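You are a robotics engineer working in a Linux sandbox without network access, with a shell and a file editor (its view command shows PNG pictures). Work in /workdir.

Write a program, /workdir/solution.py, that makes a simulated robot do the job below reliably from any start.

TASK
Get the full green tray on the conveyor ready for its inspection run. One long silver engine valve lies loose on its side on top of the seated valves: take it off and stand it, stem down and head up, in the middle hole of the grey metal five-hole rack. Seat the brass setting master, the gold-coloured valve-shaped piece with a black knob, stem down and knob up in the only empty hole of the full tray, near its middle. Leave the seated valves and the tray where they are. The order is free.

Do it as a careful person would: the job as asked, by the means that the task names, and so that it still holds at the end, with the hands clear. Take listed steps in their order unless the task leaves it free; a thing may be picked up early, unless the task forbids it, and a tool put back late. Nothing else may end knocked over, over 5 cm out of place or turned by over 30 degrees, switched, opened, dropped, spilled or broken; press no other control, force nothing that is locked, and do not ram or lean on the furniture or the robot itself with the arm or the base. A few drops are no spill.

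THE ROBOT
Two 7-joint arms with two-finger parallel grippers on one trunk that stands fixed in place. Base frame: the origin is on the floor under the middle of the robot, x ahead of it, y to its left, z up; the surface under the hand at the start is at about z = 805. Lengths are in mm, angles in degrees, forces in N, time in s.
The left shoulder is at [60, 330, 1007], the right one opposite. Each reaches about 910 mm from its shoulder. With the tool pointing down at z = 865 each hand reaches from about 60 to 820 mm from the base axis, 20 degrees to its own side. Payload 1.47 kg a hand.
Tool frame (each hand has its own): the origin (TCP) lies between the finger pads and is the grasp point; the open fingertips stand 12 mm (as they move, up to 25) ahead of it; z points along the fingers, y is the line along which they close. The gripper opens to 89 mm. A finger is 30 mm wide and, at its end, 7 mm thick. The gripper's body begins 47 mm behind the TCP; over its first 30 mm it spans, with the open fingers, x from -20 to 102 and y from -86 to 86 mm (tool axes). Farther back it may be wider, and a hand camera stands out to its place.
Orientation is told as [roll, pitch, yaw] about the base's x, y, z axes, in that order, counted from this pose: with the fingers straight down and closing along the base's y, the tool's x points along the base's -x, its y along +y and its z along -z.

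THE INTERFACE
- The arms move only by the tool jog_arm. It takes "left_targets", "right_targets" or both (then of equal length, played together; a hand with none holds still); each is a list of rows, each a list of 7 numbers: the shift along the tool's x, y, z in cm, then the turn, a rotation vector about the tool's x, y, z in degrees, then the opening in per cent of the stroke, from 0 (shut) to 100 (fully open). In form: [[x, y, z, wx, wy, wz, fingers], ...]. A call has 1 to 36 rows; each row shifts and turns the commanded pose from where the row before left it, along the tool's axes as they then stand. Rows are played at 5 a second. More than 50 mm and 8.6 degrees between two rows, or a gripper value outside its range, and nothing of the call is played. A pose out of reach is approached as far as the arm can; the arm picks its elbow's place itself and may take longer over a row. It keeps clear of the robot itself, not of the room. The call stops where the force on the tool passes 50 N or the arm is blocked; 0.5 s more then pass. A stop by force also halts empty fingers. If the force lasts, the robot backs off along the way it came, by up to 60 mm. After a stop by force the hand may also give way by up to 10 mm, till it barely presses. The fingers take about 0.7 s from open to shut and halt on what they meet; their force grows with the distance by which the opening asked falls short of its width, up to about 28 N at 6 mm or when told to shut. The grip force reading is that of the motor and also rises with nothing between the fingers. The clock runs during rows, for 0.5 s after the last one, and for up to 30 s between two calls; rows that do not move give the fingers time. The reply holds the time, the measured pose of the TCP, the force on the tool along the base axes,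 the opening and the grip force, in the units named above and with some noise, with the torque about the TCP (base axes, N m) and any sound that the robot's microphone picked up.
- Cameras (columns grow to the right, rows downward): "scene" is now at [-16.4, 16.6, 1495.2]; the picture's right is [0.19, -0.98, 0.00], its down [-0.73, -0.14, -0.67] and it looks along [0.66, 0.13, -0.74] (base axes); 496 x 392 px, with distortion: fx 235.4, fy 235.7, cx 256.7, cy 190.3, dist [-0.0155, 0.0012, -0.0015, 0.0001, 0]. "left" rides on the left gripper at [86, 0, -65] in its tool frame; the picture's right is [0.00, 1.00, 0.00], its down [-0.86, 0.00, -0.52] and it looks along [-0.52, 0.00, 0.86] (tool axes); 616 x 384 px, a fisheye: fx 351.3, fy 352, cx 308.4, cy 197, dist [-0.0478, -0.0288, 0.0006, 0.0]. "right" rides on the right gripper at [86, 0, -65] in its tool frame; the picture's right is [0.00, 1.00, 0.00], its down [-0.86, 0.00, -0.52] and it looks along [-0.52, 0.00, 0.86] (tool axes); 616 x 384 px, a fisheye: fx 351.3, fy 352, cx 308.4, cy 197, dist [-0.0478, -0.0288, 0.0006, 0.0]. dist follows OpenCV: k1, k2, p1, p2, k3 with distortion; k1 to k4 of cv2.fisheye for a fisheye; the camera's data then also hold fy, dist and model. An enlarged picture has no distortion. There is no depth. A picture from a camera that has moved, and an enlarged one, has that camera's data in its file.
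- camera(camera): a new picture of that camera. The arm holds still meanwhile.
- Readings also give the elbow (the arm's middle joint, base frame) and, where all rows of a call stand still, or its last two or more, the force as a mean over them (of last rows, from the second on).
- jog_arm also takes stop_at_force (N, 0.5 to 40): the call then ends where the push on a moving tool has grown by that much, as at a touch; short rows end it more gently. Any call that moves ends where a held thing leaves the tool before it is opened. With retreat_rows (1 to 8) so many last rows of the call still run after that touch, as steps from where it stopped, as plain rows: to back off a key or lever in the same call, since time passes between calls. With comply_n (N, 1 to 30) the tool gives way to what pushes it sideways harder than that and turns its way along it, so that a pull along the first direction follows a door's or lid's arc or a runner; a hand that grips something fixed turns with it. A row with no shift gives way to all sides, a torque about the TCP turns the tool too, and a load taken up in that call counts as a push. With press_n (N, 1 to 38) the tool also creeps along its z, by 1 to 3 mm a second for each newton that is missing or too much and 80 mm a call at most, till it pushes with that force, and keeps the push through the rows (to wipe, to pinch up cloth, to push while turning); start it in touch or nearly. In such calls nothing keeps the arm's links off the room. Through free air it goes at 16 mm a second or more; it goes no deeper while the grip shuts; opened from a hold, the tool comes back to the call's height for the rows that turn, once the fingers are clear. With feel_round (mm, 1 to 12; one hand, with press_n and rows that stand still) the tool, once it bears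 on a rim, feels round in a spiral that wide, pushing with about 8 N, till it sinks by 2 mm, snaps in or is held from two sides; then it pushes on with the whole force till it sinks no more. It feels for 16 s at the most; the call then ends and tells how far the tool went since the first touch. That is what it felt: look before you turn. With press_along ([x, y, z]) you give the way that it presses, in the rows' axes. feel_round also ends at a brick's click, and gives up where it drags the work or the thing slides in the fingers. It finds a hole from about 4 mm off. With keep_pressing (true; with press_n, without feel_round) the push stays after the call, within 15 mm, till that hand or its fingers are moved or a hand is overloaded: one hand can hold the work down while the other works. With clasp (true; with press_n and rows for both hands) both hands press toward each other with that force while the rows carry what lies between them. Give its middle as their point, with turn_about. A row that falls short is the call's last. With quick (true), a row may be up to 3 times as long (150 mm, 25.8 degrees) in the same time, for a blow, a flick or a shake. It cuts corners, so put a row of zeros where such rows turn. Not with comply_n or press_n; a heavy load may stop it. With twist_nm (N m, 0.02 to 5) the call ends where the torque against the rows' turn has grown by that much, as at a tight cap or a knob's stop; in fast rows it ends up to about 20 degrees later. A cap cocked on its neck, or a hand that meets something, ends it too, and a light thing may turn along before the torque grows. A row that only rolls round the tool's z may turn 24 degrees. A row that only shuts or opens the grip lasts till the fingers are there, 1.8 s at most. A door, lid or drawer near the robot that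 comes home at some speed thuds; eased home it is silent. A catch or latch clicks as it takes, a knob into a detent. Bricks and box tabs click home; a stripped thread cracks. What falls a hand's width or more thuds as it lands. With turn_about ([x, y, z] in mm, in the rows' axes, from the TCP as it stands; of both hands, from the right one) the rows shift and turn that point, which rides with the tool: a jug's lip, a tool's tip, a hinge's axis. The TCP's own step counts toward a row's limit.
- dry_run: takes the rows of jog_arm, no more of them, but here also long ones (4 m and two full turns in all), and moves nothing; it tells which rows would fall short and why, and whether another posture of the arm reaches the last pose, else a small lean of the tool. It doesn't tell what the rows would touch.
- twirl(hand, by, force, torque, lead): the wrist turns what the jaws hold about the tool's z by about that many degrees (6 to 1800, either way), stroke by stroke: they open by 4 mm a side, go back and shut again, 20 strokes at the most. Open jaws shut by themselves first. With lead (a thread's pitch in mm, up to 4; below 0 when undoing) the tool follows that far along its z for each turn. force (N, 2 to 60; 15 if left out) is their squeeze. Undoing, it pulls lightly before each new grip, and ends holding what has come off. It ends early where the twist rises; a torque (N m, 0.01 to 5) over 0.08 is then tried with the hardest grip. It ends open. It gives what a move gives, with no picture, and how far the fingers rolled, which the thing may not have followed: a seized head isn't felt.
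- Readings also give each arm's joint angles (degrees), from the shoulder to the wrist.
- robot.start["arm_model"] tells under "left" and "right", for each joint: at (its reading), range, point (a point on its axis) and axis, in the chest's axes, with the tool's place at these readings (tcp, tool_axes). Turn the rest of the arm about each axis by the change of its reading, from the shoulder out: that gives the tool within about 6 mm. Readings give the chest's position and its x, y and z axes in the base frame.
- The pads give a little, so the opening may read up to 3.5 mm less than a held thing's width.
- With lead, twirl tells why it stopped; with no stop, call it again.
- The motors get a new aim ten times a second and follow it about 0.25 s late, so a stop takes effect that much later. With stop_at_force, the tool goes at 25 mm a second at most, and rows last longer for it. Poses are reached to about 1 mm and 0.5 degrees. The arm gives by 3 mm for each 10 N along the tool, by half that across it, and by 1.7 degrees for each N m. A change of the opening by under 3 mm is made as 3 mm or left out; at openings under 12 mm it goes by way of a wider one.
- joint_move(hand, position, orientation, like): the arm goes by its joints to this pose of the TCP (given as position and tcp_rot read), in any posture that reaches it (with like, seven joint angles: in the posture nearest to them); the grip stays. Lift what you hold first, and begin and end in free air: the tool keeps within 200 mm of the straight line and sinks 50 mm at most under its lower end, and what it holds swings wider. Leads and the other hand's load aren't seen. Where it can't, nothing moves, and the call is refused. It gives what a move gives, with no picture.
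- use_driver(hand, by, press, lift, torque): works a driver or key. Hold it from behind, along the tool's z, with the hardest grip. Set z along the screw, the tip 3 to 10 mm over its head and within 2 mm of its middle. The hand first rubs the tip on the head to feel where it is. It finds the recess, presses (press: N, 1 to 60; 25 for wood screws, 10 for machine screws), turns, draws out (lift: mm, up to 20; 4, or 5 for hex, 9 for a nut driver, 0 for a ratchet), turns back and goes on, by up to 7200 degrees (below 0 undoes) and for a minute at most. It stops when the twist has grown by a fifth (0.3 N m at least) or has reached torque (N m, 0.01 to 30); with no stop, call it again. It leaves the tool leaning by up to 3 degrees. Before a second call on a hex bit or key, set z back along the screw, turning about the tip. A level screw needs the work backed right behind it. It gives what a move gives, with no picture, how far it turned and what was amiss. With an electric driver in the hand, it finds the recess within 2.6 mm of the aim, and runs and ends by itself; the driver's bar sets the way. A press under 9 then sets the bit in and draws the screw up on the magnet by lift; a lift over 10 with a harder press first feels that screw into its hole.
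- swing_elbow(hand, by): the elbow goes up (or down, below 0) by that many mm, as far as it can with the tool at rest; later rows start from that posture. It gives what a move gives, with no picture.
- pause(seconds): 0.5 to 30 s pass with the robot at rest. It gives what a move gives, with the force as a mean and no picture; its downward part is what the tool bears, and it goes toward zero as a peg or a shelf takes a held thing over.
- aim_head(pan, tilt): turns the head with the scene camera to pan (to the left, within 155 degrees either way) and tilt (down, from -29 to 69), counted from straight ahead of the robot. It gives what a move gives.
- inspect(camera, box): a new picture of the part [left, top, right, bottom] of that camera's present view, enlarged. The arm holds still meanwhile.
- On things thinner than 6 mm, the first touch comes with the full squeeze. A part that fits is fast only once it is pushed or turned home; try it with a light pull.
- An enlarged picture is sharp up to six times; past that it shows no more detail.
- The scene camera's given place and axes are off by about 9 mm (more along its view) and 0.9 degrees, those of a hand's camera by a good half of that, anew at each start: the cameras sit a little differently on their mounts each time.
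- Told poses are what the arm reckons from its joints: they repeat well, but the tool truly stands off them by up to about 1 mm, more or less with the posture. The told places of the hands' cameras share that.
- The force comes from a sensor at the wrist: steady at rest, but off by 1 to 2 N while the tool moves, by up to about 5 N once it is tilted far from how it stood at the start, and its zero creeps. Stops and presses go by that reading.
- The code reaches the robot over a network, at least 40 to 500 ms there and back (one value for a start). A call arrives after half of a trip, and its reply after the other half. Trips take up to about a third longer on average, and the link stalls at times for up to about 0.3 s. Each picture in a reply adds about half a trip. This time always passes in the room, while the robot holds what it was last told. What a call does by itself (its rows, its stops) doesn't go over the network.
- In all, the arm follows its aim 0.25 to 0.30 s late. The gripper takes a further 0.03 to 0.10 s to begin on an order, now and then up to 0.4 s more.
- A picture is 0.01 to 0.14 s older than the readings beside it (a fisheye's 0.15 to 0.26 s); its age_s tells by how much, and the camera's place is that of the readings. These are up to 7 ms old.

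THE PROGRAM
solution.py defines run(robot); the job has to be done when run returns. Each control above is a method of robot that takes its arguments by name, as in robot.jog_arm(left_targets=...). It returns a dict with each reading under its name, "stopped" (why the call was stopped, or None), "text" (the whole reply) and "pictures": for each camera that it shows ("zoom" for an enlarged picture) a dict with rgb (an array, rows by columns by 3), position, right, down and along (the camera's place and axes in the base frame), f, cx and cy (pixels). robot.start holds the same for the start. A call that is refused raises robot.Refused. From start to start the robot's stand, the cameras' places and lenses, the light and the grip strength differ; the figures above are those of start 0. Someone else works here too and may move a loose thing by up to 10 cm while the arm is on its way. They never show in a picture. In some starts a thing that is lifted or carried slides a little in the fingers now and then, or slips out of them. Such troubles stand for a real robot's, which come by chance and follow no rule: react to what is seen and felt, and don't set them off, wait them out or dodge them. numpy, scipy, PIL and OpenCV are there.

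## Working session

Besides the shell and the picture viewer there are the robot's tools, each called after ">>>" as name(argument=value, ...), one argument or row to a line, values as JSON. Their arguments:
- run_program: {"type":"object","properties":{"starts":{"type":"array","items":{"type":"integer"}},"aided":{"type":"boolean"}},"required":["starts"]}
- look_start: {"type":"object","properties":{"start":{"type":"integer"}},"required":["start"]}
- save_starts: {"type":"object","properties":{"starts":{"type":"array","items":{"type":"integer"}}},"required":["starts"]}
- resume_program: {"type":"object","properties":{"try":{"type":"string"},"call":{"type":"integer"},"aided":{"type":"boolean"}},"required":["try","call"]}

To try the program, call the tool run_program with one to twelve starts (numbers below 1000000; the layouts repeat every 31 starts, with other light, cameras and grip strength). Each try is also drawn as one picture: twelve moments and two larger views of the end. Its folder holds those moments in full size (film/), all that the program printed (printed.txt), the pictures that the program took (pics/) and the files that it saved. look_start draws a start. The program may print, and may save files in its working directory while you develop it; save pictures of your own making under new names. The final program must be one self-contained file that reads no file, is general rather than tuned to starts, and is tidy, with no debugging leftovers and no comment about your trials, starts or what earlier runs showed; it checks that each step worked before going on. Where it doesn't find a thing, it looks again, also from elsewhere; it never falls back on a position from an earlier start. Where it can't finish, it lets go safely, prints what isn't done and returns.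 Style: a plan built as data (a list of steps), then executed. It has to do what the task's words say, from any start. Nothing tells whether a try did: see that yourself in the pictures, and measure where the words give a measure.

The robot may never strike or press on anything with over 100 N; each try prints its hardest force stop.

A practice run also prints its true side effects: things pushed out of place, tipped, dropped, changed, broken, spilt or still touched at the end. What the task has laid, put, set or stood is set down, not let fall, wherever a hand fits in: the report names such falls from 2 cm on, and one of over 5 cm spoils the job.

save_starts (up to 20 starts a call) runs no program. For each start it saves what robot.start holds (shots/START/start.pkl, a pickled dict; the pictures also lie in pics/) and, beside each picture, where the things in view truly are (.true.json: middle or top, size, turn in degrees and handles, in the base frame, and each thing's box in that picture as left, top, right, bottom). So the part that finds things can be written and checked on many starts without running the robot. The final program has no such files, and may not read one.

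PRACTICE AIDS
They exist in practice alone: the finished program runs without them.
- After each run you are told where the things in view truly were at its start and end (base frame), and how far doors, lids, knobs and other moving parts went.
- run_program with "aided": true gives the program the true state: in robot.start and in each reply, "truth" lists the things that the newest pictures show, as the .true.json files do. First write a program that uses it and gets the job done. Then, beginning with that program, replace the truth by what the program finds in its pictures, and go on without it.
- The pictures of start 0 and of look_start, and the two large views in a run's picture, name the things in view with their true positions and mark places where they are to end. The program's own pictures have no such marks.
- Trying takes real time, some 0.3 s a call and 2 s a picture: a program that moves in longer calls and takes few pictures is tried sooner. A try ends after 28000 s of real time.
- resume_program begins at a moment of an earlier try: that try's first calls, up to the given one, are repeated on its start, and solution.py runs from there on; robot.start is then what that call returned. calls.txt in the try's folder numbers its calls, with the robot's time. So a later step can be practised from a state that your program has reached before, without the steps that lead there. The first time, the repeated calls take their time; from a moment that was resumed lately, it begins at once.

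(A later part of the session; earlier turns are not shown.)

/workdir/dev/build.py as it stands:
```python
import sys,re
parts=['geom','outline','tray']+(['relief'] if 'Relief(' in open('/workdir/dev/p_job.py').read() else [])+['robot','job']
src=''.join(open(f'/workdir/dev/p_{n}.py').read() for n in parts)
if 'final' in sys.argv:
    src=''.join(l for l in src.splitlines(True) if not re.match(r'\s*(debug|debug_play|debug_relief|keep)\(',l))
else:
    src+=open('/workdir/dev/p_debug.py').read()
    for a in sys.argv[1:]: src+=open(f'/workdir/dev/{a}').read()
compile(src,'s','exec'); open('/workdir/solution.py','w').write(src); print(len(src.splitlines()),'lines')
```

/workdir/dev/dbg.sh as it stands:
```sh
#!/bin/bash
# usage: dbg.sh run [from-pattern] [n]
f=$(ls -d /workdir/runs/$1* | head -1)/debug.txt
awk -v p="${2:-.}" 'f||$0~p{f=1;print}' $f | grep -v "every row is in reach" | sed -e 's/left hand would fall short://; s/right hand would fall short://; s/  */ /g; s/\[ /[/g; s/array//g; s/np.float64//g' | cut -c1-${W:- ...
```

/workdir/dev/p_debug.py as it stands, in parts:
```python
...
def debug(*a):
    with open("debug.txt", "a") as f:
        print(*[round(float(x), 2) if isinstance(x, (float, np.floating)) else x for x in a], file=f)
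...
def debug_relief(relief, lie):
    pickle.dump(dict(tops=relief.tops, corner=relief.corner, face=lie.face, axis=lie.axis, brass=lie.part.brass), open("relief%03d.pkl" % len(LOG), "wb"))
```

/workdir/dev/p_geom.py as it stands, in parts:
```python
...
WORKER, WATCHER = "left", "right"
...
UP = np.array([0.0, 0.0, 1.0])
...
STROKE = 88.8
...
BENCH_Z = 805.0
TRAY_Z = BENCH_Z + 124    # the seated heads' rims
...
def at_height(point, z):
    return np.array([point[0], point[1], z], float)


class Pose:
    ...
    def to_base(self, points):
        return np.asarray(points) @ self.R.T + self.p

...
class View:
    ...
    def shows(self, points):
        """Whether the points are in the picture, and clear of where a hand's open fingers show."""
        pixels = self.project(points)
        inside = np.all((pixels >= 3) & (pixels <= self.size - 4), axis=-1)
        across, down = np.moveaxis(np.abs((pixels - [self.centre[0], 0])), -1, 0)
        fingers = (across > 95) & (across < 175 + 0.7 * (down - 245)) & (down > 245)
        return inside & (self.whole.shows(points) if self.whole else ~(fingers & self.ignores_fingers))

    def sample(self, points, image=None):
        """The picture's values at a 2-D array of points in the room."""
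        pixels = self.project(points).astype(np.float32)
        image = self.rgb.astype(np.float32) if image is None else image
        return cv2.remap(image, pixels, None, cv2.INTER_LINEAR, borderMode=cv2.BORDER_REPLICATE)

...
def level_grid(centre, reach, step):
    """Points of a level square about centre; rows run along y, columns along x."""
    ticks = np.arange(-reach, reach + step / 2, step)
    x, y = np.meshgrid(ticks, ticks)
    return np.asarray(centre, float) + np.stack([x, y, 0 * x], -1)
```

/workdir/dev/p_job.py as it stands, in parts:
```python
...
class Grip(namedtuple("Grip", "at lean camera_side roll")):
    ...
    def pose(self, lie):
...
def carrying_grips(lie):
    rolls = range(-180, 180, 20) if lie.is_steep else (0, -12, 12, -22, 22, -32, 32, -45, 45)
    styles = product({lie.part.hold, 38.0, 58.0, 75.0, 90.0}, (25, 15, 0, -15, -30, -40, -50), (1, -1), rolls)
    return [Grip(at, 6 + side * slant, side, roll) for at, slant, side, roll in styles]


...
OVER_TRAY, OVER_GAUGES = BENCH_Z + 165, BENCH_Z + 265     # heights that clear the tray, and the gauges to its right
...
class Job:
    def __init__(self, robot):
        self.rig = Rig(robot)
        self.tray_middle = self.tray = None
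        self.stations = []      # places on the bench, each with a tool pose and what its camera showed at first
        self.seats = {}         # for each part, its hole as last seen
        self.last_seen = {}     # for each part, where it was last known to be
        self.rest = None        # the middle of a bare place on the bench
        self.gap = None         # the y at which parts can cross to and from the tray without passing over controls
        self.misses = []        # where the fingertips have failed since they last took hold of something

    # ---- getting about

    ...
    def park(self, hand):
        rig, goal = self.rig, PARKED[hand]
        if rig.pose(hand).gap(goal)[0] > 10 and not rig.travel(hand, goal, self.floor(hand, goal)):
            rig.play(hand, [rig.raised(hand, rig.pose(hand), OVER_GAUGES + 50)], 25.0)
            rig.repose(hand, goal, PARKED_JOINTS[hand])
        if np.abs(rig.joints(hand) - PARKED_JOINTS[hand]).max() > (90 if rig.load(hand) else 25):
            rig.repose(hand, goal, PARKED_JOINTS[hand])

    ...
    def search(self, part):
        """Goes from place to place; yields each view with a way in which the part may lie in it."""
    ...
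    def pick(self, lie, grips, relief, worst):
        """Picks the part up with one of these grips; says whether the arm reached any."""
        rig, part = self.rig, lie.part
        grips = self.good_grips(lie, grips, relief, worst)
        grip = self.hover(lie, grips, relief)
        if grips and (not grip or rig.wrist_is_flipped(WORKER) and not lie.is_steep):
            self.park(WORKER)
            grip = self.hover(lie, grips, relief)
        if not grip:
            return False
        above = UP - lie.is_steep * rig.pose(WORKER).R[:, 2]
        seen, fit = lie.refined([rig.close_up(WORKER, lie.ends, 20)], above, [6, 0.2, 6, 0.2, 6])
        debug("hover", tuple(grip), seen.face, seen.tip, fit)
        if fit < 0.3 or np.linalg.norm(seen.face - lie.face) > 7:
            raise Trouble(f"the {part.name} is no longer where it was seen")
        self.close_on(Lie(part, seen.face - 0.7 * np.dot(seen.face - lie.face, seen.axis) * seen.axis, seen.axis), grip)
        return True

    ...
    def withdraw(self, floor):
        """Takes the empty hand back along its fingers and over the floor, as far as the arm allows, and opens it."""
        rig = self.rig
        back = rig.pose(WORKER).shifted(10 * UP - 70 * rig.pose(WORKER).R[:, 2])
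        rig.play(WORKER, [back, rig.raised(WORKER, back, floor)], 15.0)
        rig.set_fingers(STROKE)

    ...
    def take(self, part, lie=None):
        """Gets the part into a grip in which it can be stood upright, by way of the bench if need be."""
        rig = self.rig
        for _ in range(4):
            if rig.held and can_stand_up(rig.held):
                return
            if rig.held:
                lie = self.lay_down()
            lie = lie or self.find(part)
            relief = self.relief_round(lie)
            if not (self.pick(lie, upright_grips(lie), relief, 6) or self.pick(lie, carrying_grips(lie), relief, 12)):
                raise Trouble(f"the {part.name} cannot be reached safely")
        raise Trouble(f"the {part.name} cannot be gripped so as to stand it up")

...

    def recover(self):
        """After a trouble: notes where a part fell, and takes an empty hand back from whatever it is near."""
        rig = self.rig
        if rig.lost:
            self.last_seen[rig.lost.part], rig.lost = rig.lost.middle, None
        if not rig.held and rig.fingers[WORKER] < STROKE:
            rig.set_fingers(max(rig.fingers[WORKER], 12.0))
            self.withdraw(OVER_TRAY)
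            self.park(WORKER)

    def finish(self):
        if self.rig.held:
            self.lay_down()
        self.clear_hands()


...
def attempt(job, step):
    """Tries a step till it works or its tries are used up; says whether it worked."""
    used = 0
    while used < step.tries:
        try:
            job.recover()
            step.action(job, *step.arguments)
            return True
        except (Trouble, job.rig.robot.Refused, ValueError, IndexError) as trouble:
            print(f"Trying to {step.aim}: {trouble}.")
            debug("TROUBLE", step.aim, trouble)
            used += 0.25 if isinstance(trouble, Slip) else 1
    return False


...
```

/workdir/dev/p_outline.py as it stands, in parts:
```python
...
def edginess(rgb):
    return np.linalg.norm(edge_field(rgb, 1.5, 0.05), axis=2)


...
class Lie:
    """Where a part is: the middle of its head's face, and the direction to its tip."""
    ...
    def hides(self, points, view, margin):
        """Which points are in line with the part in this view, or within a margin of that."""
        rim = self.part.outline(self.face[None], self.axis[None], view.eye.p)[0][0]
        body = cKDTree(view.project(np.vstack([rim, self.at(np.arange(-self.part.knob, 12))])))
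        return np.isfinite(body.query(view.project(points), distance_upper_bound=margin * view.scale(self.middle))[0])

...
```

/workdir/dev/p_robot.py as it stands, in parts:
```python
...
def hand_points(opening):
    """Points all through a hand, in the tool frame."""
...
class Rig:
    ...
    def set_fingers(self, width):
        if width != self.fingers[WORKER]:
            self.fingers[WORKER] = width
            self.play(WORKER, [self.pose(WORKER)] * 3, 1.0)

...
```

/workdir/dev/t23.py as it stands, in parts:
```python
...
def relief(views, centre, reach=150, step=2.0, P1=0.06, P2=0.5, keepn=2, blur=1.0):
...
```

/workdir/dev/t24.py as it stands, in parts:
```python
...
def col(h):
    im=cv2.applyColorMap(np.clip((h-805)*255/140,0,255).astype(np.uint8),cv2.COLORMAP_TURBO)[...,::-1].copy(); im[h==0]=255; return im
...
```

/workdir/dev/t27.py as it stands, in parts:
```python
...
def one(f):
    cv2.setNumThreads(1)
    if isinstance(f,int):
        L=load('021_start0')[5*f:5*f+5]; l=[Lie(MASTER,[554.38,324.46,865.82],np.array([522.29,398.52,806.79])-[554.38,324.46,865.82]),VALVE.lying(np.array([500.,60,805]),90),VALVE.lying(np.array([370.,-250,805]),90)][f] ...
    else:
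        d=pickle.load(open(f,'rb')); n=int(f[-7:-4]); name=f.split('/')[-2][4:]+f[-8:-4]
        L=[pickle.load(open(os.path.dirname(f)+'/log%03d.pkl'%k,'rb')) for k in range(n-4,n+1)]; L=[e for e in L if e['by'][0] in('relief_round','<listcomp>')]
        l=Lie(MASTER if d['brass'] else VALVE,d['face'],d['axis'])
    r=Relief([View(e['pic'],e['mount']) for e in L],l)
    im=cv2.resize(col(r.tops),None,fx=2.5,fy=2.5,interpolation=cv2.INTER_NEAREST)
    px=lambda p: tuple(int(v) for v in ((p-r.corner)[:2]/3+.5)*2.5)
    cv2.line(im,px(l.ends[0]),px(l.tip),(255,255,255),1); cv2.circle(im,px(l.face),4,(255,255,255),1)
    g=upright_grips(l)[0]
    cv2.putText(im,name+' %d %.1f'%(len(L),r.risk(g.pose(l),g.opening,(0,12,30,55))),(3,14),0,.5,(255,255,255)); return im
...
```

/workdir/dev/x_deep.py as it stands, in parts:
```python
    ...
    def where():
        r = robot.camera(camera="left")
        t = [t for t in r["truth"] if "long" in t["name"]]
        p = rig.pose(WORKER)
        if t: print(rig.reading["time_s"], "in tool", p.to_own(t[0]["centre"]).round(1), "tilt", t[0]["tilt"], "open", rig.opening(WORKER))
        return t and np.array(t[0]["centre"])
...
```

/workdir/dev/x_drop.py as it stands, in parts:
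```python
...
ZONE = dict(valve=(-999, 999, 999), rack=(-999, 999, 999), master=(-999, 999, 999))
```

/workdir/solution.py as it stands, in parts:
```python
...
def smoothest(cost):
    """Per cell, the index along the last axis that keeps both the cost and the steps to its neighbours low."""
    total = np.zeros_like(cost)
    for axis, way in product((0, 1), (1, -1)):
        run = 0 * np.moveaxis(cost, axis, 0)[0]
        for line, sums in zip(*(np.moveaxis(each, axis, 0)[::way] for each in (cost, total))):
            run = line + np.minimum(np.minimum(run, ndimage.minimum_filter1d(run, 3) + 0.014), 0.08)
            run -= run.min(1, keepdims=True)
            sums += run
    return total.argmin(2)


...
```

View /workdir/pics/s.png

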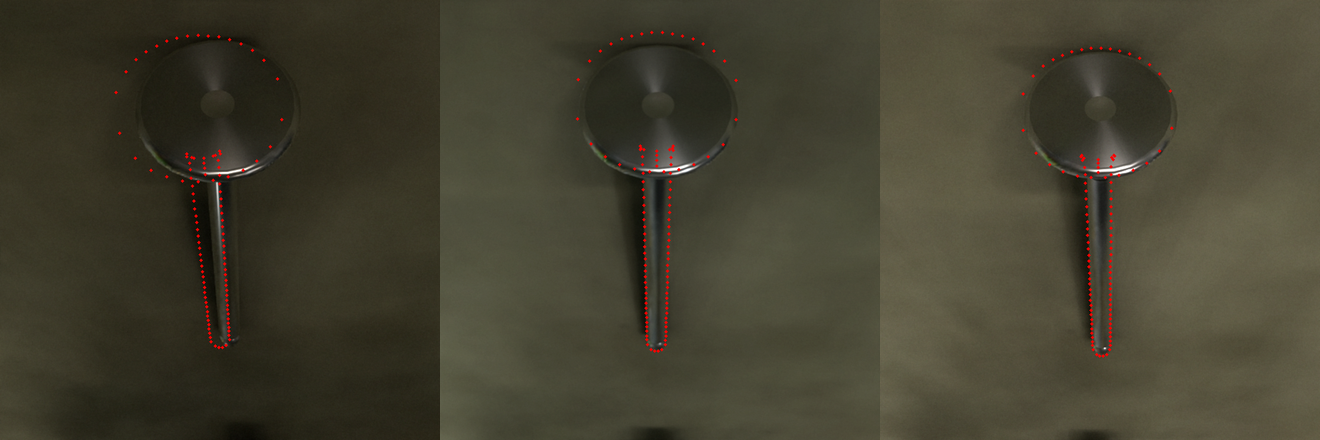

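```bash
cd /workdir/dev; cat > ed.py <<'E'
def sub(f,pairs):
    s=open(f).read()
    for a,b in pairs:
        assert s.count(a)==1,(f,a,s.count(a))
        s=s.replace(a,b)
    open(f,'w').write(s)
def between(f,a,b=None):
    s=open(f).read(); i=s.index(a); return s[i:s.index(b,i)] if b else s[i:]
E
cat > p_relief.py <<'E'


# ---------------------------------------------------------------- heights of the things round a part

def smoothest(cost):
    """Per cell, the index along the last axis that keeps both the cost and the steps to its neighbours low."""
    total = np.zeros_like(cost)
    for axis, way in product((0, 1), (1, -1)):
        run = 0 * np.moveaxis(cost, axis, 0)[0]
        for line, sums in zip(*(np.moveaxis(each, axis, 0)[::way] for each in (cost, total))):
            run = line + np.minimum(np.minimum(run, ndimage.minimum_filter1d(run, 3) + 0.014), 0.08)
            run -= run.min(1, keepdims=True)
            sums += run
    return total.argmin(2)


def rises_seen(layer, others, rises):
    """For each pixel of a layer, the rise along its ray at which the other layers agree with it best."""
    costs = []
    for rise in rises:
        total, weight = 0.015, 0.3
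        for other in others:
            near, far = 1 - rise / layer.eye[2], 1 - rise / other.eye[2]
            warp = np.column_stack([np.eye(2) * near / far, (other.eye + (layer.eye * (1 - near) - other.eye) / far)[:2]])
            seen, shown = (cv2.warpAffine(each, warp, each.shape[:2], flags=cv2.INTER_LINEAR | cv2.WARP_INVERSE_MAP)
                           for each in (other.image, other.mask))
            change = seen - layer.image
            change = cv2.transform(np.abs(change - 0.85 * cv2.blur(change, (11, 11))), np.full((1, 3), 1 / 3))
            total, weight = total + np.minimum(cv2.blur(change, (3, 3)), 0.12) * shown, weight + shown
        costs.append((total / weight + 9e-5 * rise) * layer.mask)
    return np.where(layer.mask > 0, rises[smoothest(np.stack(costs, -1).astype(np.float32))], np.nan)


def heights_seen(views, cells, lie):
    """The highest surface in each cell that several views see, leaving out the lying part."""
    Layer = namedtuple("Layer", "image mask eye")       # a view laid on the cells' level; lengths in its pixels
    pixel, rises = 1.5, np.arange(-28.0, 114, 2)
    grid = level_grid(cells.mean((0, 1)), np.ptp(cells[..., 0]) / 2 + 45, pixel)
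    layers = [Layer(np.log(view.sample(grid, cv2.GaussianBlur(view.rgb.astype(np.float32), (0, 0), 0.7)) + 15),
                    np.float32(view.shows(grid) & ~lie.hides(grid, view, 9)), (view.eye.p - grid[0, 0]) / pixel)
              for view in views]
    rise, solid, empty = rises[:, None, None], 0, 0
    for layer in layers:
        surface = rises_seen(layer, [other for other in layers if other is not layer], rises)
        ground = layer.eye + ((cells - grid[0, 0]) / pixel - layer.eye) / (1 - rise / layer.eye[2])[..., None]
        seen = ndimage.map_coordinates(surface, [ground[..., 1], ground[..., 0]], order=0, cval=np.nan)
        solid, empty = solid + (np.abs(rise - seen) < 3), empty + (rise > seen + 3)
    real = (solid >= 2) & (solid > empty)
    tops = cells[..., 2] + pixel * np.max(np.where(real, rise - 2, rise[0]), 0)
    return tops[tuple(ndimage.distance_transform_edt(~real.any(0), return_indices=True)[1])]


class Relief:
    """What stands round a lying part. Small round bumps count as knobs, which may be controls."""

    CELL = 3.0

    def __init__(self, views, lie):
        cells = level_grid(at_height(lie.middle, BENCH_Z + 42), 180, self.CELL)
        tops = ndimage.median_filter(heights_seen(views, cells, lie), 3)
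        usual = ndimage.median_filter(tops, 7)
        tops = np.where(tops > usual + 25, usual, tops)
        summits = np.dstack([cells[..., :2], tops])
        edges = sum((view.sample(summits, edginess(view.rgb)) > 0.35) & view.shows(summits)
                    & ~lie.hides(summits, view, 22) for view in views)
        labels, count = ndimage.label(tops > BENCH_Z + 7)
        has_edges = np.bincount(labels[edges >= 3], minlength=count + 1) > 5
        self.tops = np.where((labels > 0) & has_edges[labels], tops, BENCH_Z)
        ridges = np.maximum(*(ndimage.grey_opening(self.tops, size) for size in ((13, 1), (1, 13))))
        knobs = (self.tops > ridges + 4) & (self.tops > BENCH_Z + 30) & (self.tops < TRAY_Z - 15)
        self.knob_tops = ndimage.maximum_filter((self.tops + 9) * knobs, 7)
        self.corner = at_height(cells[0, 0], BENCH_Z - 15)
        inside = self.corner[2] + self.CELL * np.arange(90)[:, None, None] < self.tops
        self.depths = self.CELL * (ndimage.distance_transform_edt(inside) - ndimage.distance_transform_edt(~inside))

    def risk(self, pose, opening, backs):
        """By how many mm a hand, so far back from this pose, comes too near to something; much more for a knob."""
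        points = np.vstack([pose.to_base(hand_points(opening) - back * UP) for back in backs])
        cells = (points - self.corner).T[::-1] / self.CELL
        plain = ndimage.map_coordinates(self.depths, cells, order=1, cval=-99).max() + 5
        knob = np.max(ndimage.map_coordinates(self.knob_tops, cells[1:], order=0) - points[:, 2]) + 5
        return max(plain, 0) + 4 * max(knob, 0)
E
python3 - <<'E'
from ed import *
sub('p_job.py',[
("        if fit < 0.3 or np.linalg.norm(seen.face - lie.face) > 7:","        if fit < 0.2 or np.linalg.norm(seen.face - lie.face) > 7.5:"),
("Lie(part, seen.face - 0.7 * np.dot(seen.face - lie.face, seen.axis) * seen.axis, seen.axis)","Lie(part, (seen.face + lie.face) / 2, seen.axis + lie.axis)"),
("carrying_grips(lie), relief, 12)","carrying_grips(lie), relief, 22)"),
(between('p_job.py','    def recover','    def finish'),'''    def recover(self):
        """After a trouble: notes where a part fell, and takes an empty hand away from whatever it is near."""
        rig = self.rig
        if rig.lost:
            self.last_seen[rig.lost.part], rig.lost = rig.lost.middle, None
        if not rig.held:
            if rig.fingers[WORKER] < STROKE:
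                rig.set_fingers(max(rig.fingers[WORKER], 12.0))
                self.withdraw(OVER_TRAY)
            self.park(WORKER)
        self.troubled = False

'''),
("            job.recover()\n","            if job.troubled:\n                job.recover()\n"),
("            used += 0.25 if","            job.troubled = True\n            used += 0.25 if"),
("took hold of something\n","took hold of something\n        self.troubled = False\n"),
])
s=open('t27.py').read().replace("col(r.tops)","col(np.maximum(r.tops,r.knob_tops))"); open('t27.py','w').write(s)
s=open('p_debug.py').read().replace("tops=relief.tops,","tops=np.maximum(relief.tops, relief.knob_tops),"); open('p_debug.py','w').write(s)
E
rm /workdir/pics/s.png; python3 t27.py 023_start5 023_start0 0 1 2 2>&1 | tail -5
```

```text
(no output)
```

View /workdir/pics/s.png

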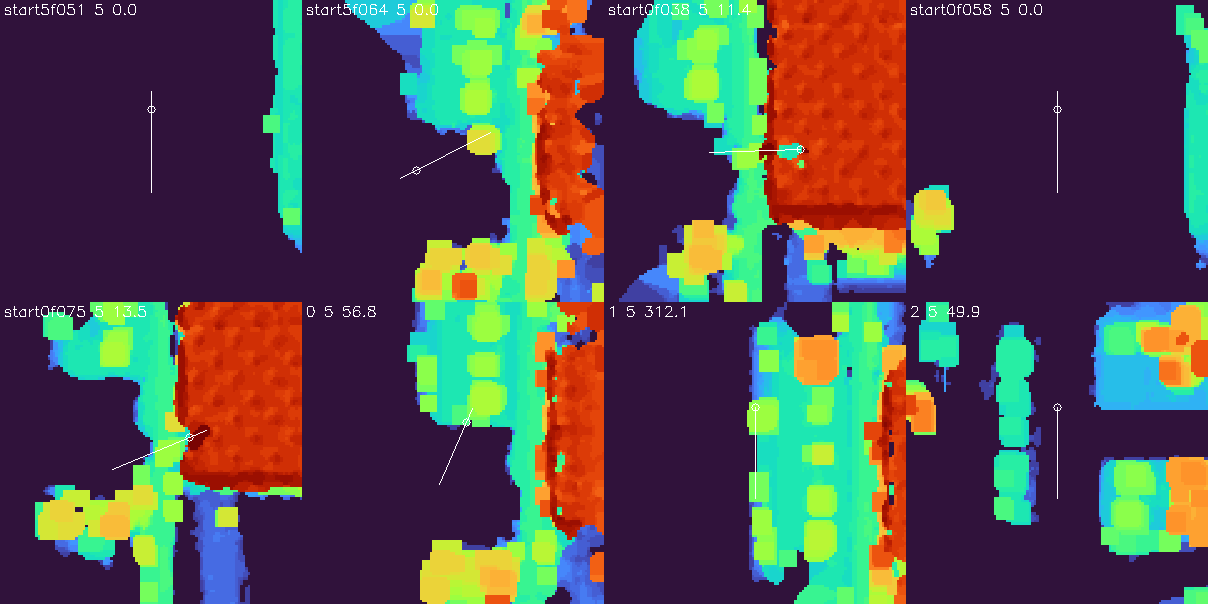

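```bash
cd /workdir/dev; python3 - <<'E'
from ed import *
sub('p_relief.py',[("        knobs = (self.tops > ridges + 4) & (self.tops > BENCH_Z + 30) & (self.tops < TRAY_Z - 15)\n",
"""        on_a_box = (ndimage.minimum_filter(self.tops, 11) > BENCH_Z + 25) & (ndimage.maximum_filter(self.tops, 7) < TRAY_Z - 15)
        knobs = (self.tops > ridges + 4) & on_a_box
""")])
E
rm /workdir/pics/s.png; python3 t27.py 0 1 2 2>&1 | tail -5
cat > x_lane.py <<'E'
N_DROPS = dict(valve=1, rack=1, master=1)
ZONE.update(valve=(-200, -20, 999), master=(-130, -10, 999), rack=(-999, 999, -150))
E
python3 build.py x_drop.py x_lane.py
```

```text
1648 lines
```

View /workdir/pics/s.png

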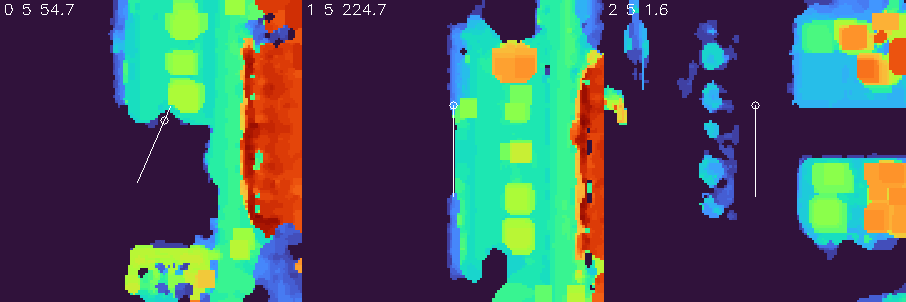

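>>> run_program(
  starts=[3,8,9,10],
  aided=true,
)

```text
start 3: the program ran to its end; ended at 1664 s after 707 calls; force stops 0; side effects: none; picture: runs/024_start3/film.png
truly, at the start (base frame, mm): long engine valve middle [770.0, 45.0, 938.0], turned 180.0 degrees; third rack hole top [315.0, -275.0, 813.0], turned 0.0 degrees; brass setting master middle [360.0, 220.0, 814.0], turned 0.0 degrees; gauge power button middle [455.0, -177.0, 857.0], slid to -0.0 (shut 0.0, open 4.0); gauge set button middle [455.0, -223.0, 857.0], slid to -0.0 (shut 0.0, open 4.0); outfeed out button middle [578.0, 160.0, 865.0], slid to -0.0 (shut 0.0, open 4.0); belt stop button middle [578.0, 115.0, 865.0], slid to -0.0 (shut 0.0, open 4.0); leak tester flap middle [573.0, -360.0, 1016.0], turned to 100.0 degrees (shut 0.0, open 100.0); outfeed in button middle [578.0, 205.0, 865.0], slid to -0.0 (shut 0.0, open 4.0); tray clamp switch middle [578.0, 65.0, 872.0], turned to 0.0 degrees (shut 0.0, open 90.0); valve sample rack middle [315.0, -275.0, 826.0], turned 0.0 degrees; infeed out button middle [578.0, 250.0, 865.0], slid to -0.0 (shut 0.0, open 4.0); power switch middle [578.0, 10.0, 872.0], turned to 90.0 degrees (shut 0.0, open 90.0); conveyor emergency stop middle [572.0, -50.0, 893.0], slid to 0.0 (shut 0.0, open 8.0); infeed in button middle [578.0, 295.0, 865.0], slid to -0.0 (shut 0.0, open 4.0); leak test button middle [445.0, -390.0, 851.0], slid to -0.0 (shut 0.0, open 4.0)
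truly, at the end (base frame, mm): long engine valve middle [311.0, -278.0, 868.0], turned -159.0 degrees; third rack hole top [315.0, -275.0, 813.0], turned 0.0 degrees; brass setting master middle [819.0, 137.0, 891.0], turned -51.0 degrees; reject bin middle [330.0, -550.0, 835.0], turned 2.0 degrees; rework bin middle [330.0, -670.0, 835.0], turned -3.0 degrees; first clamp rod middle [596.0, 487.0, 874.0], slid to -0.0 (shut 0.0, open 32.0); infeed in button middle [578.0, 295.0, 865.0], slid to -0.0 (shut 0.0, open 4.0); magnetic lifter middle [413.0, -454.0, 814.0], turned 80.0 degrees; leak test button middle [445.0, -390.0, 851.0], slid to -0.0 (shut 0.0, open 4.0); leak tester flap middle [573.0, -360.0, 1016.0], turned to 100.0 degrees (shut 0.0, open 100.0); infeed out button middle [578.0, 250.0, 865.0], slid to -0.0 (shut 0.0, open 4.0); air lever middle [550.0, -540.0, 871.0], turned to 90.0 degrees (shut 0.0, open 90.0); engine valve middle [679.0, 420.0, 882.0], turned 0.0 degrees; engine valve middle [679.0, 373.0, 882.0], turned 0.0 degrees; outfeed in button middle [578.0, 205.0, 865.0], slid to -0.0 (shut 0.0, open 4.0); engine valve middle [679.0, 326.0, 882.0], turned 0.0 degrees
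truly, parts that move: gauge power button slides from 0 (shut) to 4 (open) mm: -0 at the start, -0 to -0 on the way, -0 at the end; gauge set button slides from 0 (shut) to 4 (open) mm: -0 at the start, -0 to -0 on the way, -0 at the end; outfeed out button slides from 0 (shut) to 4 (open) mm: -0 at the start, -0 to -0 on the way, -0 at the end; belt stop button slides from 0 (shut) to 4 (open) mm: -0 at the start, -0 to -0 on the way, -0 at the end; leak tester flap turns from 0 (shut) to 100 (open) degrees: 100 at the start, 100 to 100 on the way, 100 at the end; outfeed in button slides from 0 (shut) to 4 (open) mm: -0 at the start, -0 to -0 on the way, -0 at the end; tray clamp switch turns from 0 (shut) to 90 (open) degrees: 0 at the start, 0 to 0 on the way, 0 at the end; infeed out button slides from 0 (shut) to 4 (open) mm: -0 at the start, -0 to -0 on the way, -0 at the end
forced drop l [505. 377. 984.]
Trying to stand the loose valve in the rack's middle hole: the long valve slipped out of the fingers.
forced drop l [ 319. -254.  928.]
Trying to stand the loose valve in the rack's middle hole: the long valve slipped out of the fingers.
Trying to stand the loose valve in the rack's middle hole: the long valve slipped out of the fingers.
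Trying to stand the loose valve in the rack's middle hole: the long valve slipped out of the fingers.
forced drop b [ 637.  377. 1012.]
Trying to seat the brass master in the tray's empty hole: the brass master slipped out of the fingers.
Trying to seat the brass master in the tray's empty hole: the fingers shut to 0.0 mm, not on the brass master.
Trying to seat the brass master in the tray's empty hole: the fingers shut to 0.0 mm, not on the brass master.
Trying to seat the brass master in the tray's empty hole: the fingers shut to 0.0 mm, not on the brass master.
Trying to seat the brass master in the tray's empty hole: the brass master slipped out of the fingers.
Done.

start 8: the program ran to its end; ended at 1003 s after 460 calls; force stops 0; side effects: none; picture: runs/024_start8/film.png
truly, at the start (base frame, mm): long engine valve middle [720.0, -5.0, 938.0], turned 180.0 degrees; third rack hole top [265.0, -325.0, 813.0], turned 0.0 degrees; brass setting master middle [310.0, 170.0, 814.0], turned 0.0 degrees; gauge power button middle [405.0, -227.0, 857.0], slid to -0.0 (shut 0.0, open 4.0); conveyor emergency stop middle [522.0, -100.0, 893.0], slid to 0.0 (shut 0.0, open 8.0); gauge set button middle [405.0, -273.0, 857.0], slid to -0.0 (shut 0.0, open 4.0); power switch middle [528.0, -40.0, 872.0], turned to 90.0 degrees (shut 0.0, open 90.0); leak tester flap middle [523.0, -410.0, 1016.0], turned to 100.0 degrees (shut 0.0, open 100.0); tray clamp switch middle [528.0, 15.0, 872.0], turned to 0.0 degrees (shut 0.0, open 90.0); outfeed out button middle [528.0, 110.0, 865.0], slid to -0.0 (shut 0.0, open 4.0); outfeed in button middle [528.0, 155.0, 865.0], slid to -0.0 (shut 0.0, open 4.0); engine valve middle [629.0, -53.0, 882.0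], turned 0.0 degrees; belt stop button middle [528.0, 65.0, 865.0], slid to -0.0 (shut 0.0, open 4.0); infeed out button middle [528.0, 200.0, 865.0], slid to -0.0 (shut 0.0, open 4.0); valve sample rack middle [265.0, -325.0, 826.0], turned 0.0 degrees; engine valve middle [652.0, -76.0, 882.0], turned 0.0 degrees
truly, at the end (base frame, mm): long engine valve middle [263.0, -329.0, 868.0], turned 95.0 degrees; third rack hole top [265.0, -325.0, 813.0], turned 0.0 degrees; brass setting master middle [768.0, 89.0, 891.0], turned -104.0 degrees; leak tester flap middle [523.0, -410.0, 1016.0], turned to 100.0 degrees (shut 0.0, open 100.0); reject bin middle [280.0, -600.0, 835.0], turned 2.0 degrees; first clamp rod middle [546.0, 437.0, 874.0], slid to -0.0 (shut 0.0, open 32.0); leak test button middle [395.0, -440.0, 851.0], slid to -0.0 (shut 0.0, open 4.0); magnetic lifter middle [363.0, -504.0, 814.0], turned 80.0 degrees; rework bin middle [280.0, -720.0, 835.0], turned -3.0 degrees; infeed in button middle [528.0, 245.0, 865.0], slid to -0.0 (shut 0.0, open 4.0); engine valve middle [629.0, 370.0, 882.0], turned 0.0 degrees; air lever middle [500.0, -590.0, 871.0], turned to 90.0 degrees (shut 0.0, open 90.0); engine valve middle [629.0, 322.0, 882.0], turned 0.0 degrees; valve sample rack middle [265.0, -325.0, 826.0], turned 0.0 degrees; infeed out button middle [528.0, 200.0, 865.0], slid to -0.0 (shut 0.0, open 4.0); engine valve middle [653.0, 348.0, 882.0], turned 0.0 degrees
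truly, parts that move: gauge power button slides from 0 (shut) to 4 (open) mm: -0 at the start, -0 to -0 on the way, -0 at the end; conveyor emergency stop slides from 0 (shut) to 8 (open) mm: 0 at the start, 0 to 0 on the way, 0 at the end; gauge set button slides from 0 (shut) to 4 (open) mm: -0 at the start, -0 to -0 on the way, -0 at the end; power switch turns from 0 (shut) to 90 (open) degrees: 90 at the start, 90 to 90 on the way, 90 at the end; leak tester flap turns from 0 (shut) to 100 (open) degrees: 100 at the start, 100 to 100 on the way, 100 at the end; tray clamp switch turns from 0 (shut) to 90 (open) degrees: 0 at the start, 0 to 0 on the way, 0 at the end; outfeed out button slides from 0 (shut) to 4 (open) mm: -0 at the start, -0 to -0 on the way, -0 at the end; outfeed in button slides from 0 (shut) to 4 (open) mm: -0 at the start, -0 to -0 on the way, -0 at the end
forced drop l [565. 337. 975.]
Trying to stand the loose valve in the rack's middle hole: the long valve slipped out of the fingers.
forced drop l [ 285. -209.  908.]
Trying to stand the loose valve in the rack's middle hole: the long valve slipped out of the fingers.
forced drop b [ 609.  337. 1013.]
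Trying to seat the brass master in the tray's empty hole: the brass master slipped out of the fingers.
Done.

start 9: the program ran to its end; ended at 1309 s after 533 calls; force stops 0; side effects: none; picture: runs/024_start9/film.png
truly, at the start (base frame, mm): long engine valve middle [770.0, -5.0, 938.0], turned 180.0 degrees; third rack hole top [315.0, -325.0, 813.0], turned 0.0 degrees; brass setting master middle [360.0, 170.0, 814.0], turned 0.0 degrees; gauge power button middle [455.0, -227.0, 857.0], slid to -0.0 (shut 0.0, open 4.0); conveyor emergency stop middle [572.0, -100.0, 893.0], slid to 0.0 (shut 0.0, open 8.0); gauge set button middle [455.0, -273.0, 857.0], slid to -0.0 (shut 0.0, open 4.0); power switch middle [578.0, -40.0, 872.0], turned to 90.0 degrees (shut 0.0, open 90.0); tray clamp switch middle [578.0, 15.0, 872.0], turned to 0.0 degrees (shut 0.0, open 90.0); valve sample rack middle [315.0, -325.0, 826.0], turned 0.0 degrees; leak tester flap middle [573.0, -410.0, 1016.0], turned to 100.0 degrees (shut 0.0, open 100.0); belt stop button middle [578.0, 65.0, 865.0], slid to -0.0 (shut 0.0, open 4.0); engine valve middle [679.0, -53.0, 882.0], turned 0.0 degrees; outfeed in button middle [578.0, 155.0, 865.0], slid to -0.0 (shut 0.0, open 4.0); outfeed out button middle [578.0, 110.0, 865.0], slid to -0.0 (shut 0.0, open 4.0); infeed out button middle [578.0, 200.0, 865.0], slid to -0.0 (shut 0.0, open 4.0); engine valve middle [679.0, -6.0, 882.0], turned 0.0 degrees
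truly, at the end (base frame, mm): long engine valve middle [317.0, -326.0, 868.0], turned 59.0 degrees; third rack hole top [315.0, -325.0, 813.0], turned 0.0 degrees; brass setting master middle [818.0, 88.0, 891.0], turned 98.0 degrees; reject bin middle [330.0, -600.0, 835.0], turned 2.0 degrees; first clamp rod middle [596.0, 437.0, 874.0], slid to -0.0 (shut 0.0, open 32.0); leak test button middle [445.0, -440.0, 851.0], slid to -0.0 (shut 0.0, open 4.0); leak tester flap middle [573.0, -410.0, 1016.0], turned to 100.0 degrees (shut 0.0, open 100.0); magnetic lifter middle [413.0, -504.0, 814.0], turned 80.0 degrees; rework bin middle [330.0, -720.0, 835.0], turned -3.0 degrees; valve sample rack middle [315.0, -325.0, 826.0], turned 0.0 degrees; infeed in button middle [578.0, 245.0, 865.0], slid to -0.0 (shut 0.0, open 4.0); air lever middle [550.0, -590.0, 871.0], turned to 90.0 degrees (shut 0.0, open 90.0); engine valve middle [679.0, 370.0, 882.0], turned 0.0 degrees; infeed out button middle [578.0, 200.0, 865.0], slid to -0.0 (shut 0.0, open 4.0); engine valve middle [679.0, 323.0, 882.0], turned 0.0 degrees; engine valve middle [679.0, 276.0, 882.0], turned 0.0 degrees
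truly, parts that move: gauge power button slides from 0 (shut) to 4 (open) mm: -0 at the start, -0 to -0 on the way, -0 at the end; conveyor emergency stop slides from 0 (shut) to 8 (open) mm: 0 at the start, 0 to 0 on the way, 0 at the end; gauge set button slides from 0 (shut) to 4 (open) mm: -0 at the start, -0 to -0 on the way, -0 at the end; power switch turns from 0 (shut) to 90 (open) degrees: 90 at the start, 90 to 90 on the way, 90 at the end; tray clamp switch turns from 0 (shut) to 90 (open) degrees: 0 at the start, 0 to 0 on the way, 0 at the end; leak tester flap turns from 0 (shut) to 100 (open) degrees: 100 at the start, 100 to 100 on the way, 100 at the end; belt stop button slides from 0 (shut) to 4 (open) mm: -0 at the start, -0 to -0 on the way, -0 at the end; outfeed in button slides from 0 (shut) to 4 (open) mm: -0 at the start, -0 to -0 on the way, -0 at the end
forced drop l [615. 333. 980.]
Trying to stand the loose valve in the rack's middle hole: the long valve slipped out of the fingers.
Trying to stand the loose valve in the rack's middle hole: the fingers met something on the way down.
forced drop l [ 324. -305.  928.]
Trying to stand the loose valve in the rack's middle hole: the long valve slipped out of the fingers.
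forced drop b [554. 333. 984.]
Trying to seat the brass master in the tray's empty hole: the brass master slipped out of the fingers.
Done.

start 10: the program ran to its end; ended at 1228 s after 489 calls; force stops 0; side effects: none; picture: runs/024_start10/film.png
truly, at the start (base frame, mm): long engine valve middle [720.0, -5.0, 938.0], turned 180.0 degrees; third rack hole top [265.0, -325.0, 813.0], turned 0.0 degrees; brass setting master middle [310.0, 170.0, 814.0], turned 0.0 degrees; outfeed out button middle [528.0, 110.0, 865.0], slid to -0.0 (shut 0.0, open 4.0); belt stop button middle [528.0, 65.0, 865.0], slid to -0.0 (shut 0.0, open 4.0); outfeed in button middle [528.0, 155.0, 865.0], slid to -0.0 (shut 0.0, open 4.0); tray clamp switch middle [528.0, 15.0, 872.0], turned to 0.0 degrees (shut 0.0, open 90.0); infeed out button middle [528.0, 200.0, 865.0], slid to -0.0 (shut 0.0, open 4.0); conveyor emergency stop middle [522.0, -100.0, 893.0], slid to 0.0 (shut 0.0, open 8.0); gauge power button middle [405.0, -227.0, 857.0], slid to -0.0 (shut 0.0, open 4.0); power switch middle [528.0, -40.0, 872.0], turned to 90.0 degrees (shut 0.0, open 90.0); infeed in button middle [528.0, 245.0, 865.0], slid to -0.0 (shut 0.0, open 4.0); engine valve middle [629.0, 88.0, 882.0], turned 0.0 degrees; engine valve middle [629.0, 135.0, 882.0], turned 0.0 degrees; gauge set button middle [405.0, -273.0, 857.0], slid to -0.0 (shut 0.0, open 4.0); engine valve middle [629.0, 41.0, 882.0], turned 0.0 degrees
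truly, at the end (base frame, mm): long engine valve middle [269.0, -324.0, 868.0], turned 40.0 degrees; third rack hole top [265.0, -325.0, 813.0], turned 0.0 degrees; brass setting master middle [768.0, 88.0, 891.0], turned -72.0 degrees; leak tester flap middle [523.0, -410.0, 1016.0], turned to 100.0 degrees (shut 0.0, open 100.0); reject bin middle [280.0, -600.0, 835.0], turned 2.0 degrees; first clamp rod middle [546.0, 437.0, 874.0], slid to -0.0 (shut 0.0, open 32.0); leak test button middle [395.0, -440.0, 851.0], slid to -0.0 (shut 0.0, open 4.0); magnetic lifter middle [363.0, -504.0, 814.0], turned 80.0 degrees; rework bin middle [280.0, -720.0, 835.0], turned -3.0 degrees; infeed in button middle [528.0, 245.0, 865.0], slid to -0.0 (shut 0.0, open 4.0); engine valve middle [629.0, 370.0, 882.0], turned 0.0 degrees; air lever middle [500.0, -590.0, 871.0], turned to 90.0 degrees (shut 0.0, open 90.0); engine valve middle [629.0, 323.0, 882.0], turned 0.0 degrees; valve sample rack middle [265.0, -325.0, 826.0], turned 0.0 degrees; infeed out button middle [528.0, 200.0, 865.0], slid to -0.0 (shut 0.0, open 4.0); engine valve middle [652.0, 347.0, 882.0], turned 0.0 degrees
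truly, parts that move: outfeed out button slides from 0 (shut) to 4 (open) mm: -0 at the start, -0 to -0 on the way, -0 at the end; belt stop button slides from 0 (shut) to 4 (open) mm: -0 at the start, -0 to -0 on the way, -0 at the end; outfeed in button slides from 0 (shut) to 4 (open) mm: -0 at the start, -0 to -0 on the way, -0 at the end; tray clamp switch turns from 0 (shut) to 90 (open) degrees: 0 at the start, 0 to 0 on the way, 0 at the end; infeed out button slides from 0 (shut) to 4 (open) mm: -0 at the start, -0 to -0 on the way, -0 at the end; conveyor emergency stop slides from 0 (shut) to 8 (open) mm: 0 at the start, 0 to 0 on the way, 0 at the end; gauge power button slides from 0 (shut) to 4 (open) mm: -0 at the start, -0 to -0 on the way, -0 at the end; power switch turns from 0 (shut) to 90 (open) degrees: 90 at the start, 90 to 90 on the way, 90 at the end
forced drop l [522. 366. 976.]
Trying to stand the loose valve in the rack's middle hole: the long valve slipped out of the fingers.
forced drop l [ 273. -287.  927.]
Trying to stand the loose valve in the rack's middle hole: the long valve slipped out of the fingers.
forced drop b [ 544.  366. 1004.]
Trying to seat the brass master in the tray's empty hole: the brass master slipped out of the fingers.
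Done.
```

```bash
cd /workdir/dev; cat > br2.sh <<'E'
#!/bin/bash
# compact summary after each slip: truth, found, grip used
for d in /workdir/runs/$1*; do echo "== $(basename $d)"; python3 - $d/debug.txt <<'P'
import sys,re
tr=''
for l in open(sys.argv[1]):
    l=re.sub(r' +',' ',l.strip()).replace('[ ','[').replace('np.float64','')
    l=re.sub(r'(\d\d\d)\.\d+',r'\1',l)
    if l.startswith('pic') and '[(' in l: tr=l[l.index('[('):]
    elif l.startswith('found'):
        k='b' if 'brass' in l else 'l'; m=re.search(r"\('%s',[^)]*\)"%k,tr)
        last=l[6:].replace('long valve','V').replace('brass master','M')+' T'+(m.group(0)[5:-1] if m else '')
        if float(l.split()[-1])<=0.25: print('  rejected',last)
    elif l.startswith('grips'): g=l[6:40]
    elif l.startswith('hover'):
        if not re.search(r'^hover \((38.0|-11.0), 31, 1, 0\)',l): print(last,'|',g,'|',l[6:l.index(')')+1],l.split()[-1])
    elif l.startswith('TROUBLE'): print('!',re.sub(r'.*? hole ','',l,1))
P
done
E
chmod +x br2.sh; ./br2.sh 024
```

```text
== 024_start10
V [775 -5.33 943] [665 -4.28 931] 0.54 T 720, -5, 938, 180, 84 | 8 [(4.0, 0.0, (38.0, -24, 1, 0)),  | (38.0, -24, 1, 0) 0.71
! the long valve slipped out of the fingers
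! the long valve slipped out of the fingers
V [321 -328 818] [321 -218 806] 0.48 T 322, -273, 813, -5, 84 | 32 [(2.0, 0.0, (38.0, 6, 1, 0)), ( | (38.0, -9, 1, 0) 0.64
! the brass master slipped out of the fingers
M [574 335 871 ] [506 368 805] 0.53 T 548, 348, 846, -167, 49 | 102 [(4.9, 0.0, (58.0, 36, -1, 0)) | (58.0, 36, -1, 0) 0.83
== 024_start3
V [824 43.56 943] [714 44.12 931] 0.59 T 770, 45, 938, 180, 84 | 4 [(4.0, 0.0, (38.0, -24, 1, 0)),  | (38.0, -24, 1, 0) 0.77
! the long valve slipped out of the fingers
! the long valve slipped out of the fingers
V [325 -299 819] [379 -204 807. ] 0.35 T 352, -252, 817, 158, 80 | 55 [(3.6, 0.0, (90.0, 6, 1, 0)), ( | (90.0, 6, 1, 0) 0.6
! the long valve slipped out of the fingers
! the long valve slipped out of the fingers
! the brass master slipped out of the fingers
! the fingers shut to 0.0 mm, not on the brass master
! the fingers shut to 0.0 mm, not on the brass master
M [495 395 819 ] [589 428 808] 0.31 T 557, 419, 814, 109, 83 | 136 [(7.5, 0.0, (-11.0, 6, -1, 0)) | (-11.0, 6, -1, 0) 0.43
! the fingers shut to 0.0 mm, not on the brass master
M [495 398 819] [590 427 809] 0.31 T 557, 419, 814, 109, 83 | 127 [(10.0, 0.0, (38.0, 21, 1, 0)) | (38.0, 21, 1, 0) 0.51
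! the brass master slipped out of the fingers
== 024_start8
V [773 -6.03 943] [664 -5.43 932 ] 0.59 T 720, -5, 938, 180, 84 | 10 [(3.9, 0.0, (38.0, -24, 1, 0)), | (38.0, -24, 1, 0) 0.74
! the long valve slipped out of the fingers
V [518 409 817] [466 313 807] 0.56 T 494, 363, 813, -43, 84 | 36 [(2.1, 0.0, (38.0, -9, 1, 0)),  | (38.0, -9, 1, 0) 0.72
! the long valve slipped out of the fingers
V [389 -161 819] [341 -259 808 ] 0.54 T 367, -209, 813, 160, 84 | 17 [(21.4, 12.8, (38.0, 46, -1, 32 | (38.0, 46, -1, 32) 0.55
! the brass master slipped out of the fingers
== 024_start9
V [824 -5.8 943 ] [714 -5.53 932] 0.58 T 770, -5, 938, 180, 84 | 7 [(4.6, 0.0, (38.0, -34, 1, 0)),  | (38.0, -34, 1, 0) 0.69
! the long valve slipped out of the fingers
V [632 295 873] [546 310 806] 0.53 T 590, 304, 839, -13, 53 | 136 [(13.2, 10.5, (38.0, 36, -1, 0 | (38.0, 36, -1, 0) 0.69
! the fingers met something on the way down
V [632 294 873] [546 310 806] 0.51 T 590, 304, 839, -13, 53 | 138 [(14.6, 9.5, (38.0, 21, 1, 0)) | (38.0, 21, 1, 0) 0.45
! the long valve slipped out of the fingers
V [362 -359 817] [462 -359 864] 0.48 T 414, -359, 841, 92, 116 | 92 [(6.0, 0.5, (38.0, -24, 1, -22) | (38.0, -19, -1, -22) 0.57
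! the brass master slipped out of the fingers
M [613 335 869] [535 333 806] 0.65 T 583, 335, 844, 122, 51 | 202 [(4.9, 0.0, (58.0, 36, -1, 0)) | (58.0, 36, -1, 0) 0.84<stdin>:14: DeprecationWarning: 'count' is passed as positional argument
<stdin>:14: DeprecationWarning: 'count' is passed as positional argument
<stdin>:14: DeprecationWarning: 'count' is passed as positional argument
<stdin>:14: DeprecationWarning: 'count' is passed as positional argument
```

```bash
cd /workdir/dev; sed -i "s/'',l,1)/'',l,count=1)/" br2.sh; W=170 ./dbg.sh 024_start3 "FORCED DROP brass" 400 | grep -E "^(pic.*(overview|find|pick)|best_fit|hover|spot.* 0\.[5-9][0-9]*$)" | sed 's/brass master//; s/(.l.,[^)]*), //' | head -24
```

```text
pic 82 zoom left overview [('b', 557, 419, 814, 109, 83)]
spot  [546.97 413.93 809. ] 198 0 0.6 [593.82 427.22 826.37] [499.74 398.23 808.82] 0.69
spot  [546.8 409.17 850.33] 198 0 0.48 [593.83 426.06 836.68] [500.39 397.67 815.16] 0.66
spot  [541.78 409.2 849. ] 205 40 0.47 [574.63 414.43 904.58] [518.99 406.45 821.87] 0.54
spot  [541.78 409.2 849. ] 385 40 0.47 [525.59 397.58 893.94] [582.42 424.38 816.15] 0.53
spot  [549.78 410.2 849. ] 15 40 0.46 [529.86 402.4 867.53] [581.91 428.18 786.13] 0.57
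spot  [549.78 410.2 849. ] 195 40 0.46 [574.7 415.15 900.53] [519.58 407.32 817.46] 0.54
spot  [551.8 422.17 850.33] 207 0 0.46 [595.09 443.62 853.22] [505.81 401.86 836.34] 0.57
spot  [550.63 414.41 891.67] 207 0 0.45 [597.16 433.87 914.28] [514.22 399.89 869.94] 0.56
spot  [546.97 413.93 809. ] 198 0 0.68 [593.84 427.06 827.33] [499.85 398.16 809.13] 0.74
spot  [546.97 413.93 809. ] 378 0 0.68 [493.88 396.87 804.87] [582.76 430.09 773.3 ] 0.5
spot  [569.97 318.93 809. ] 180 0 0.62 [615.45 318.55 798.31] [515.6 316.89 793.09] 0.69
spot  [569.97 318.93 809. ] 360 0 0.62 [514.64 318.66 813.36] [613.13 317.51 796.11] 0.62
spot  [585.97 318.93 809. ] 174 0 0.55 [615.47 318.51 798.54] [515.61 316.93 793.34] 0.69
spot  [585.97 318.93 809. ] 354 0 0.55 [514.63 318.71 813.31] [613.13 317.54 796.09] 0.62
pic 83 zoom left find [('b', 557, 419, 814, 109, 83)]
pic 84 zoom left find [('b', 557, 419, 814, 109, 83)]
best_fit [496.32 395.91 819.01] [590.35 428.64 809.69] 0.31 free [519.67 408.02 808.54] [615.43 432.54 823.69] 0.33
pic 90 zoom left pick [('b', 557, 419, 814, 109, 83)]
hover (-11.0, 31, 1, 0) [500.53 399.96 818.53] [595.1 430.95 808.83] 0.39
pic 91 zoom left overview [('b', 557, 419, 814, 109, 83)]
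spot  [547.15 414.13 809. ] 198 0 0.6 [593.92 429.95 807.42] [499.45 397.79 813.85] 0.71
spot  [546.18 408.63 850.33] 198 0 0.49 [593.59 425.95 836.76] [499.99 397.48 816.09] 0.66
spot  [541.15 409.64 849. ] 205 40 0.46 [574.79 414.09 908.1 ] [519.38 406.07 825.24] 0.55
```

```bash
cd /workdir/dev; python3 v1.py 024_start3 3 420 81 82 83 2>&1 | tail -3; cat v1.py
```

```text
from util import *
L=load(sys.argv[1]); idx=[int(a) for a in sys.argv[4:]]
show([L[i-1]['pic']['rgb']*1.3 for i in idx],int(sys.argv[2]),int(sys.argv[3]))
```

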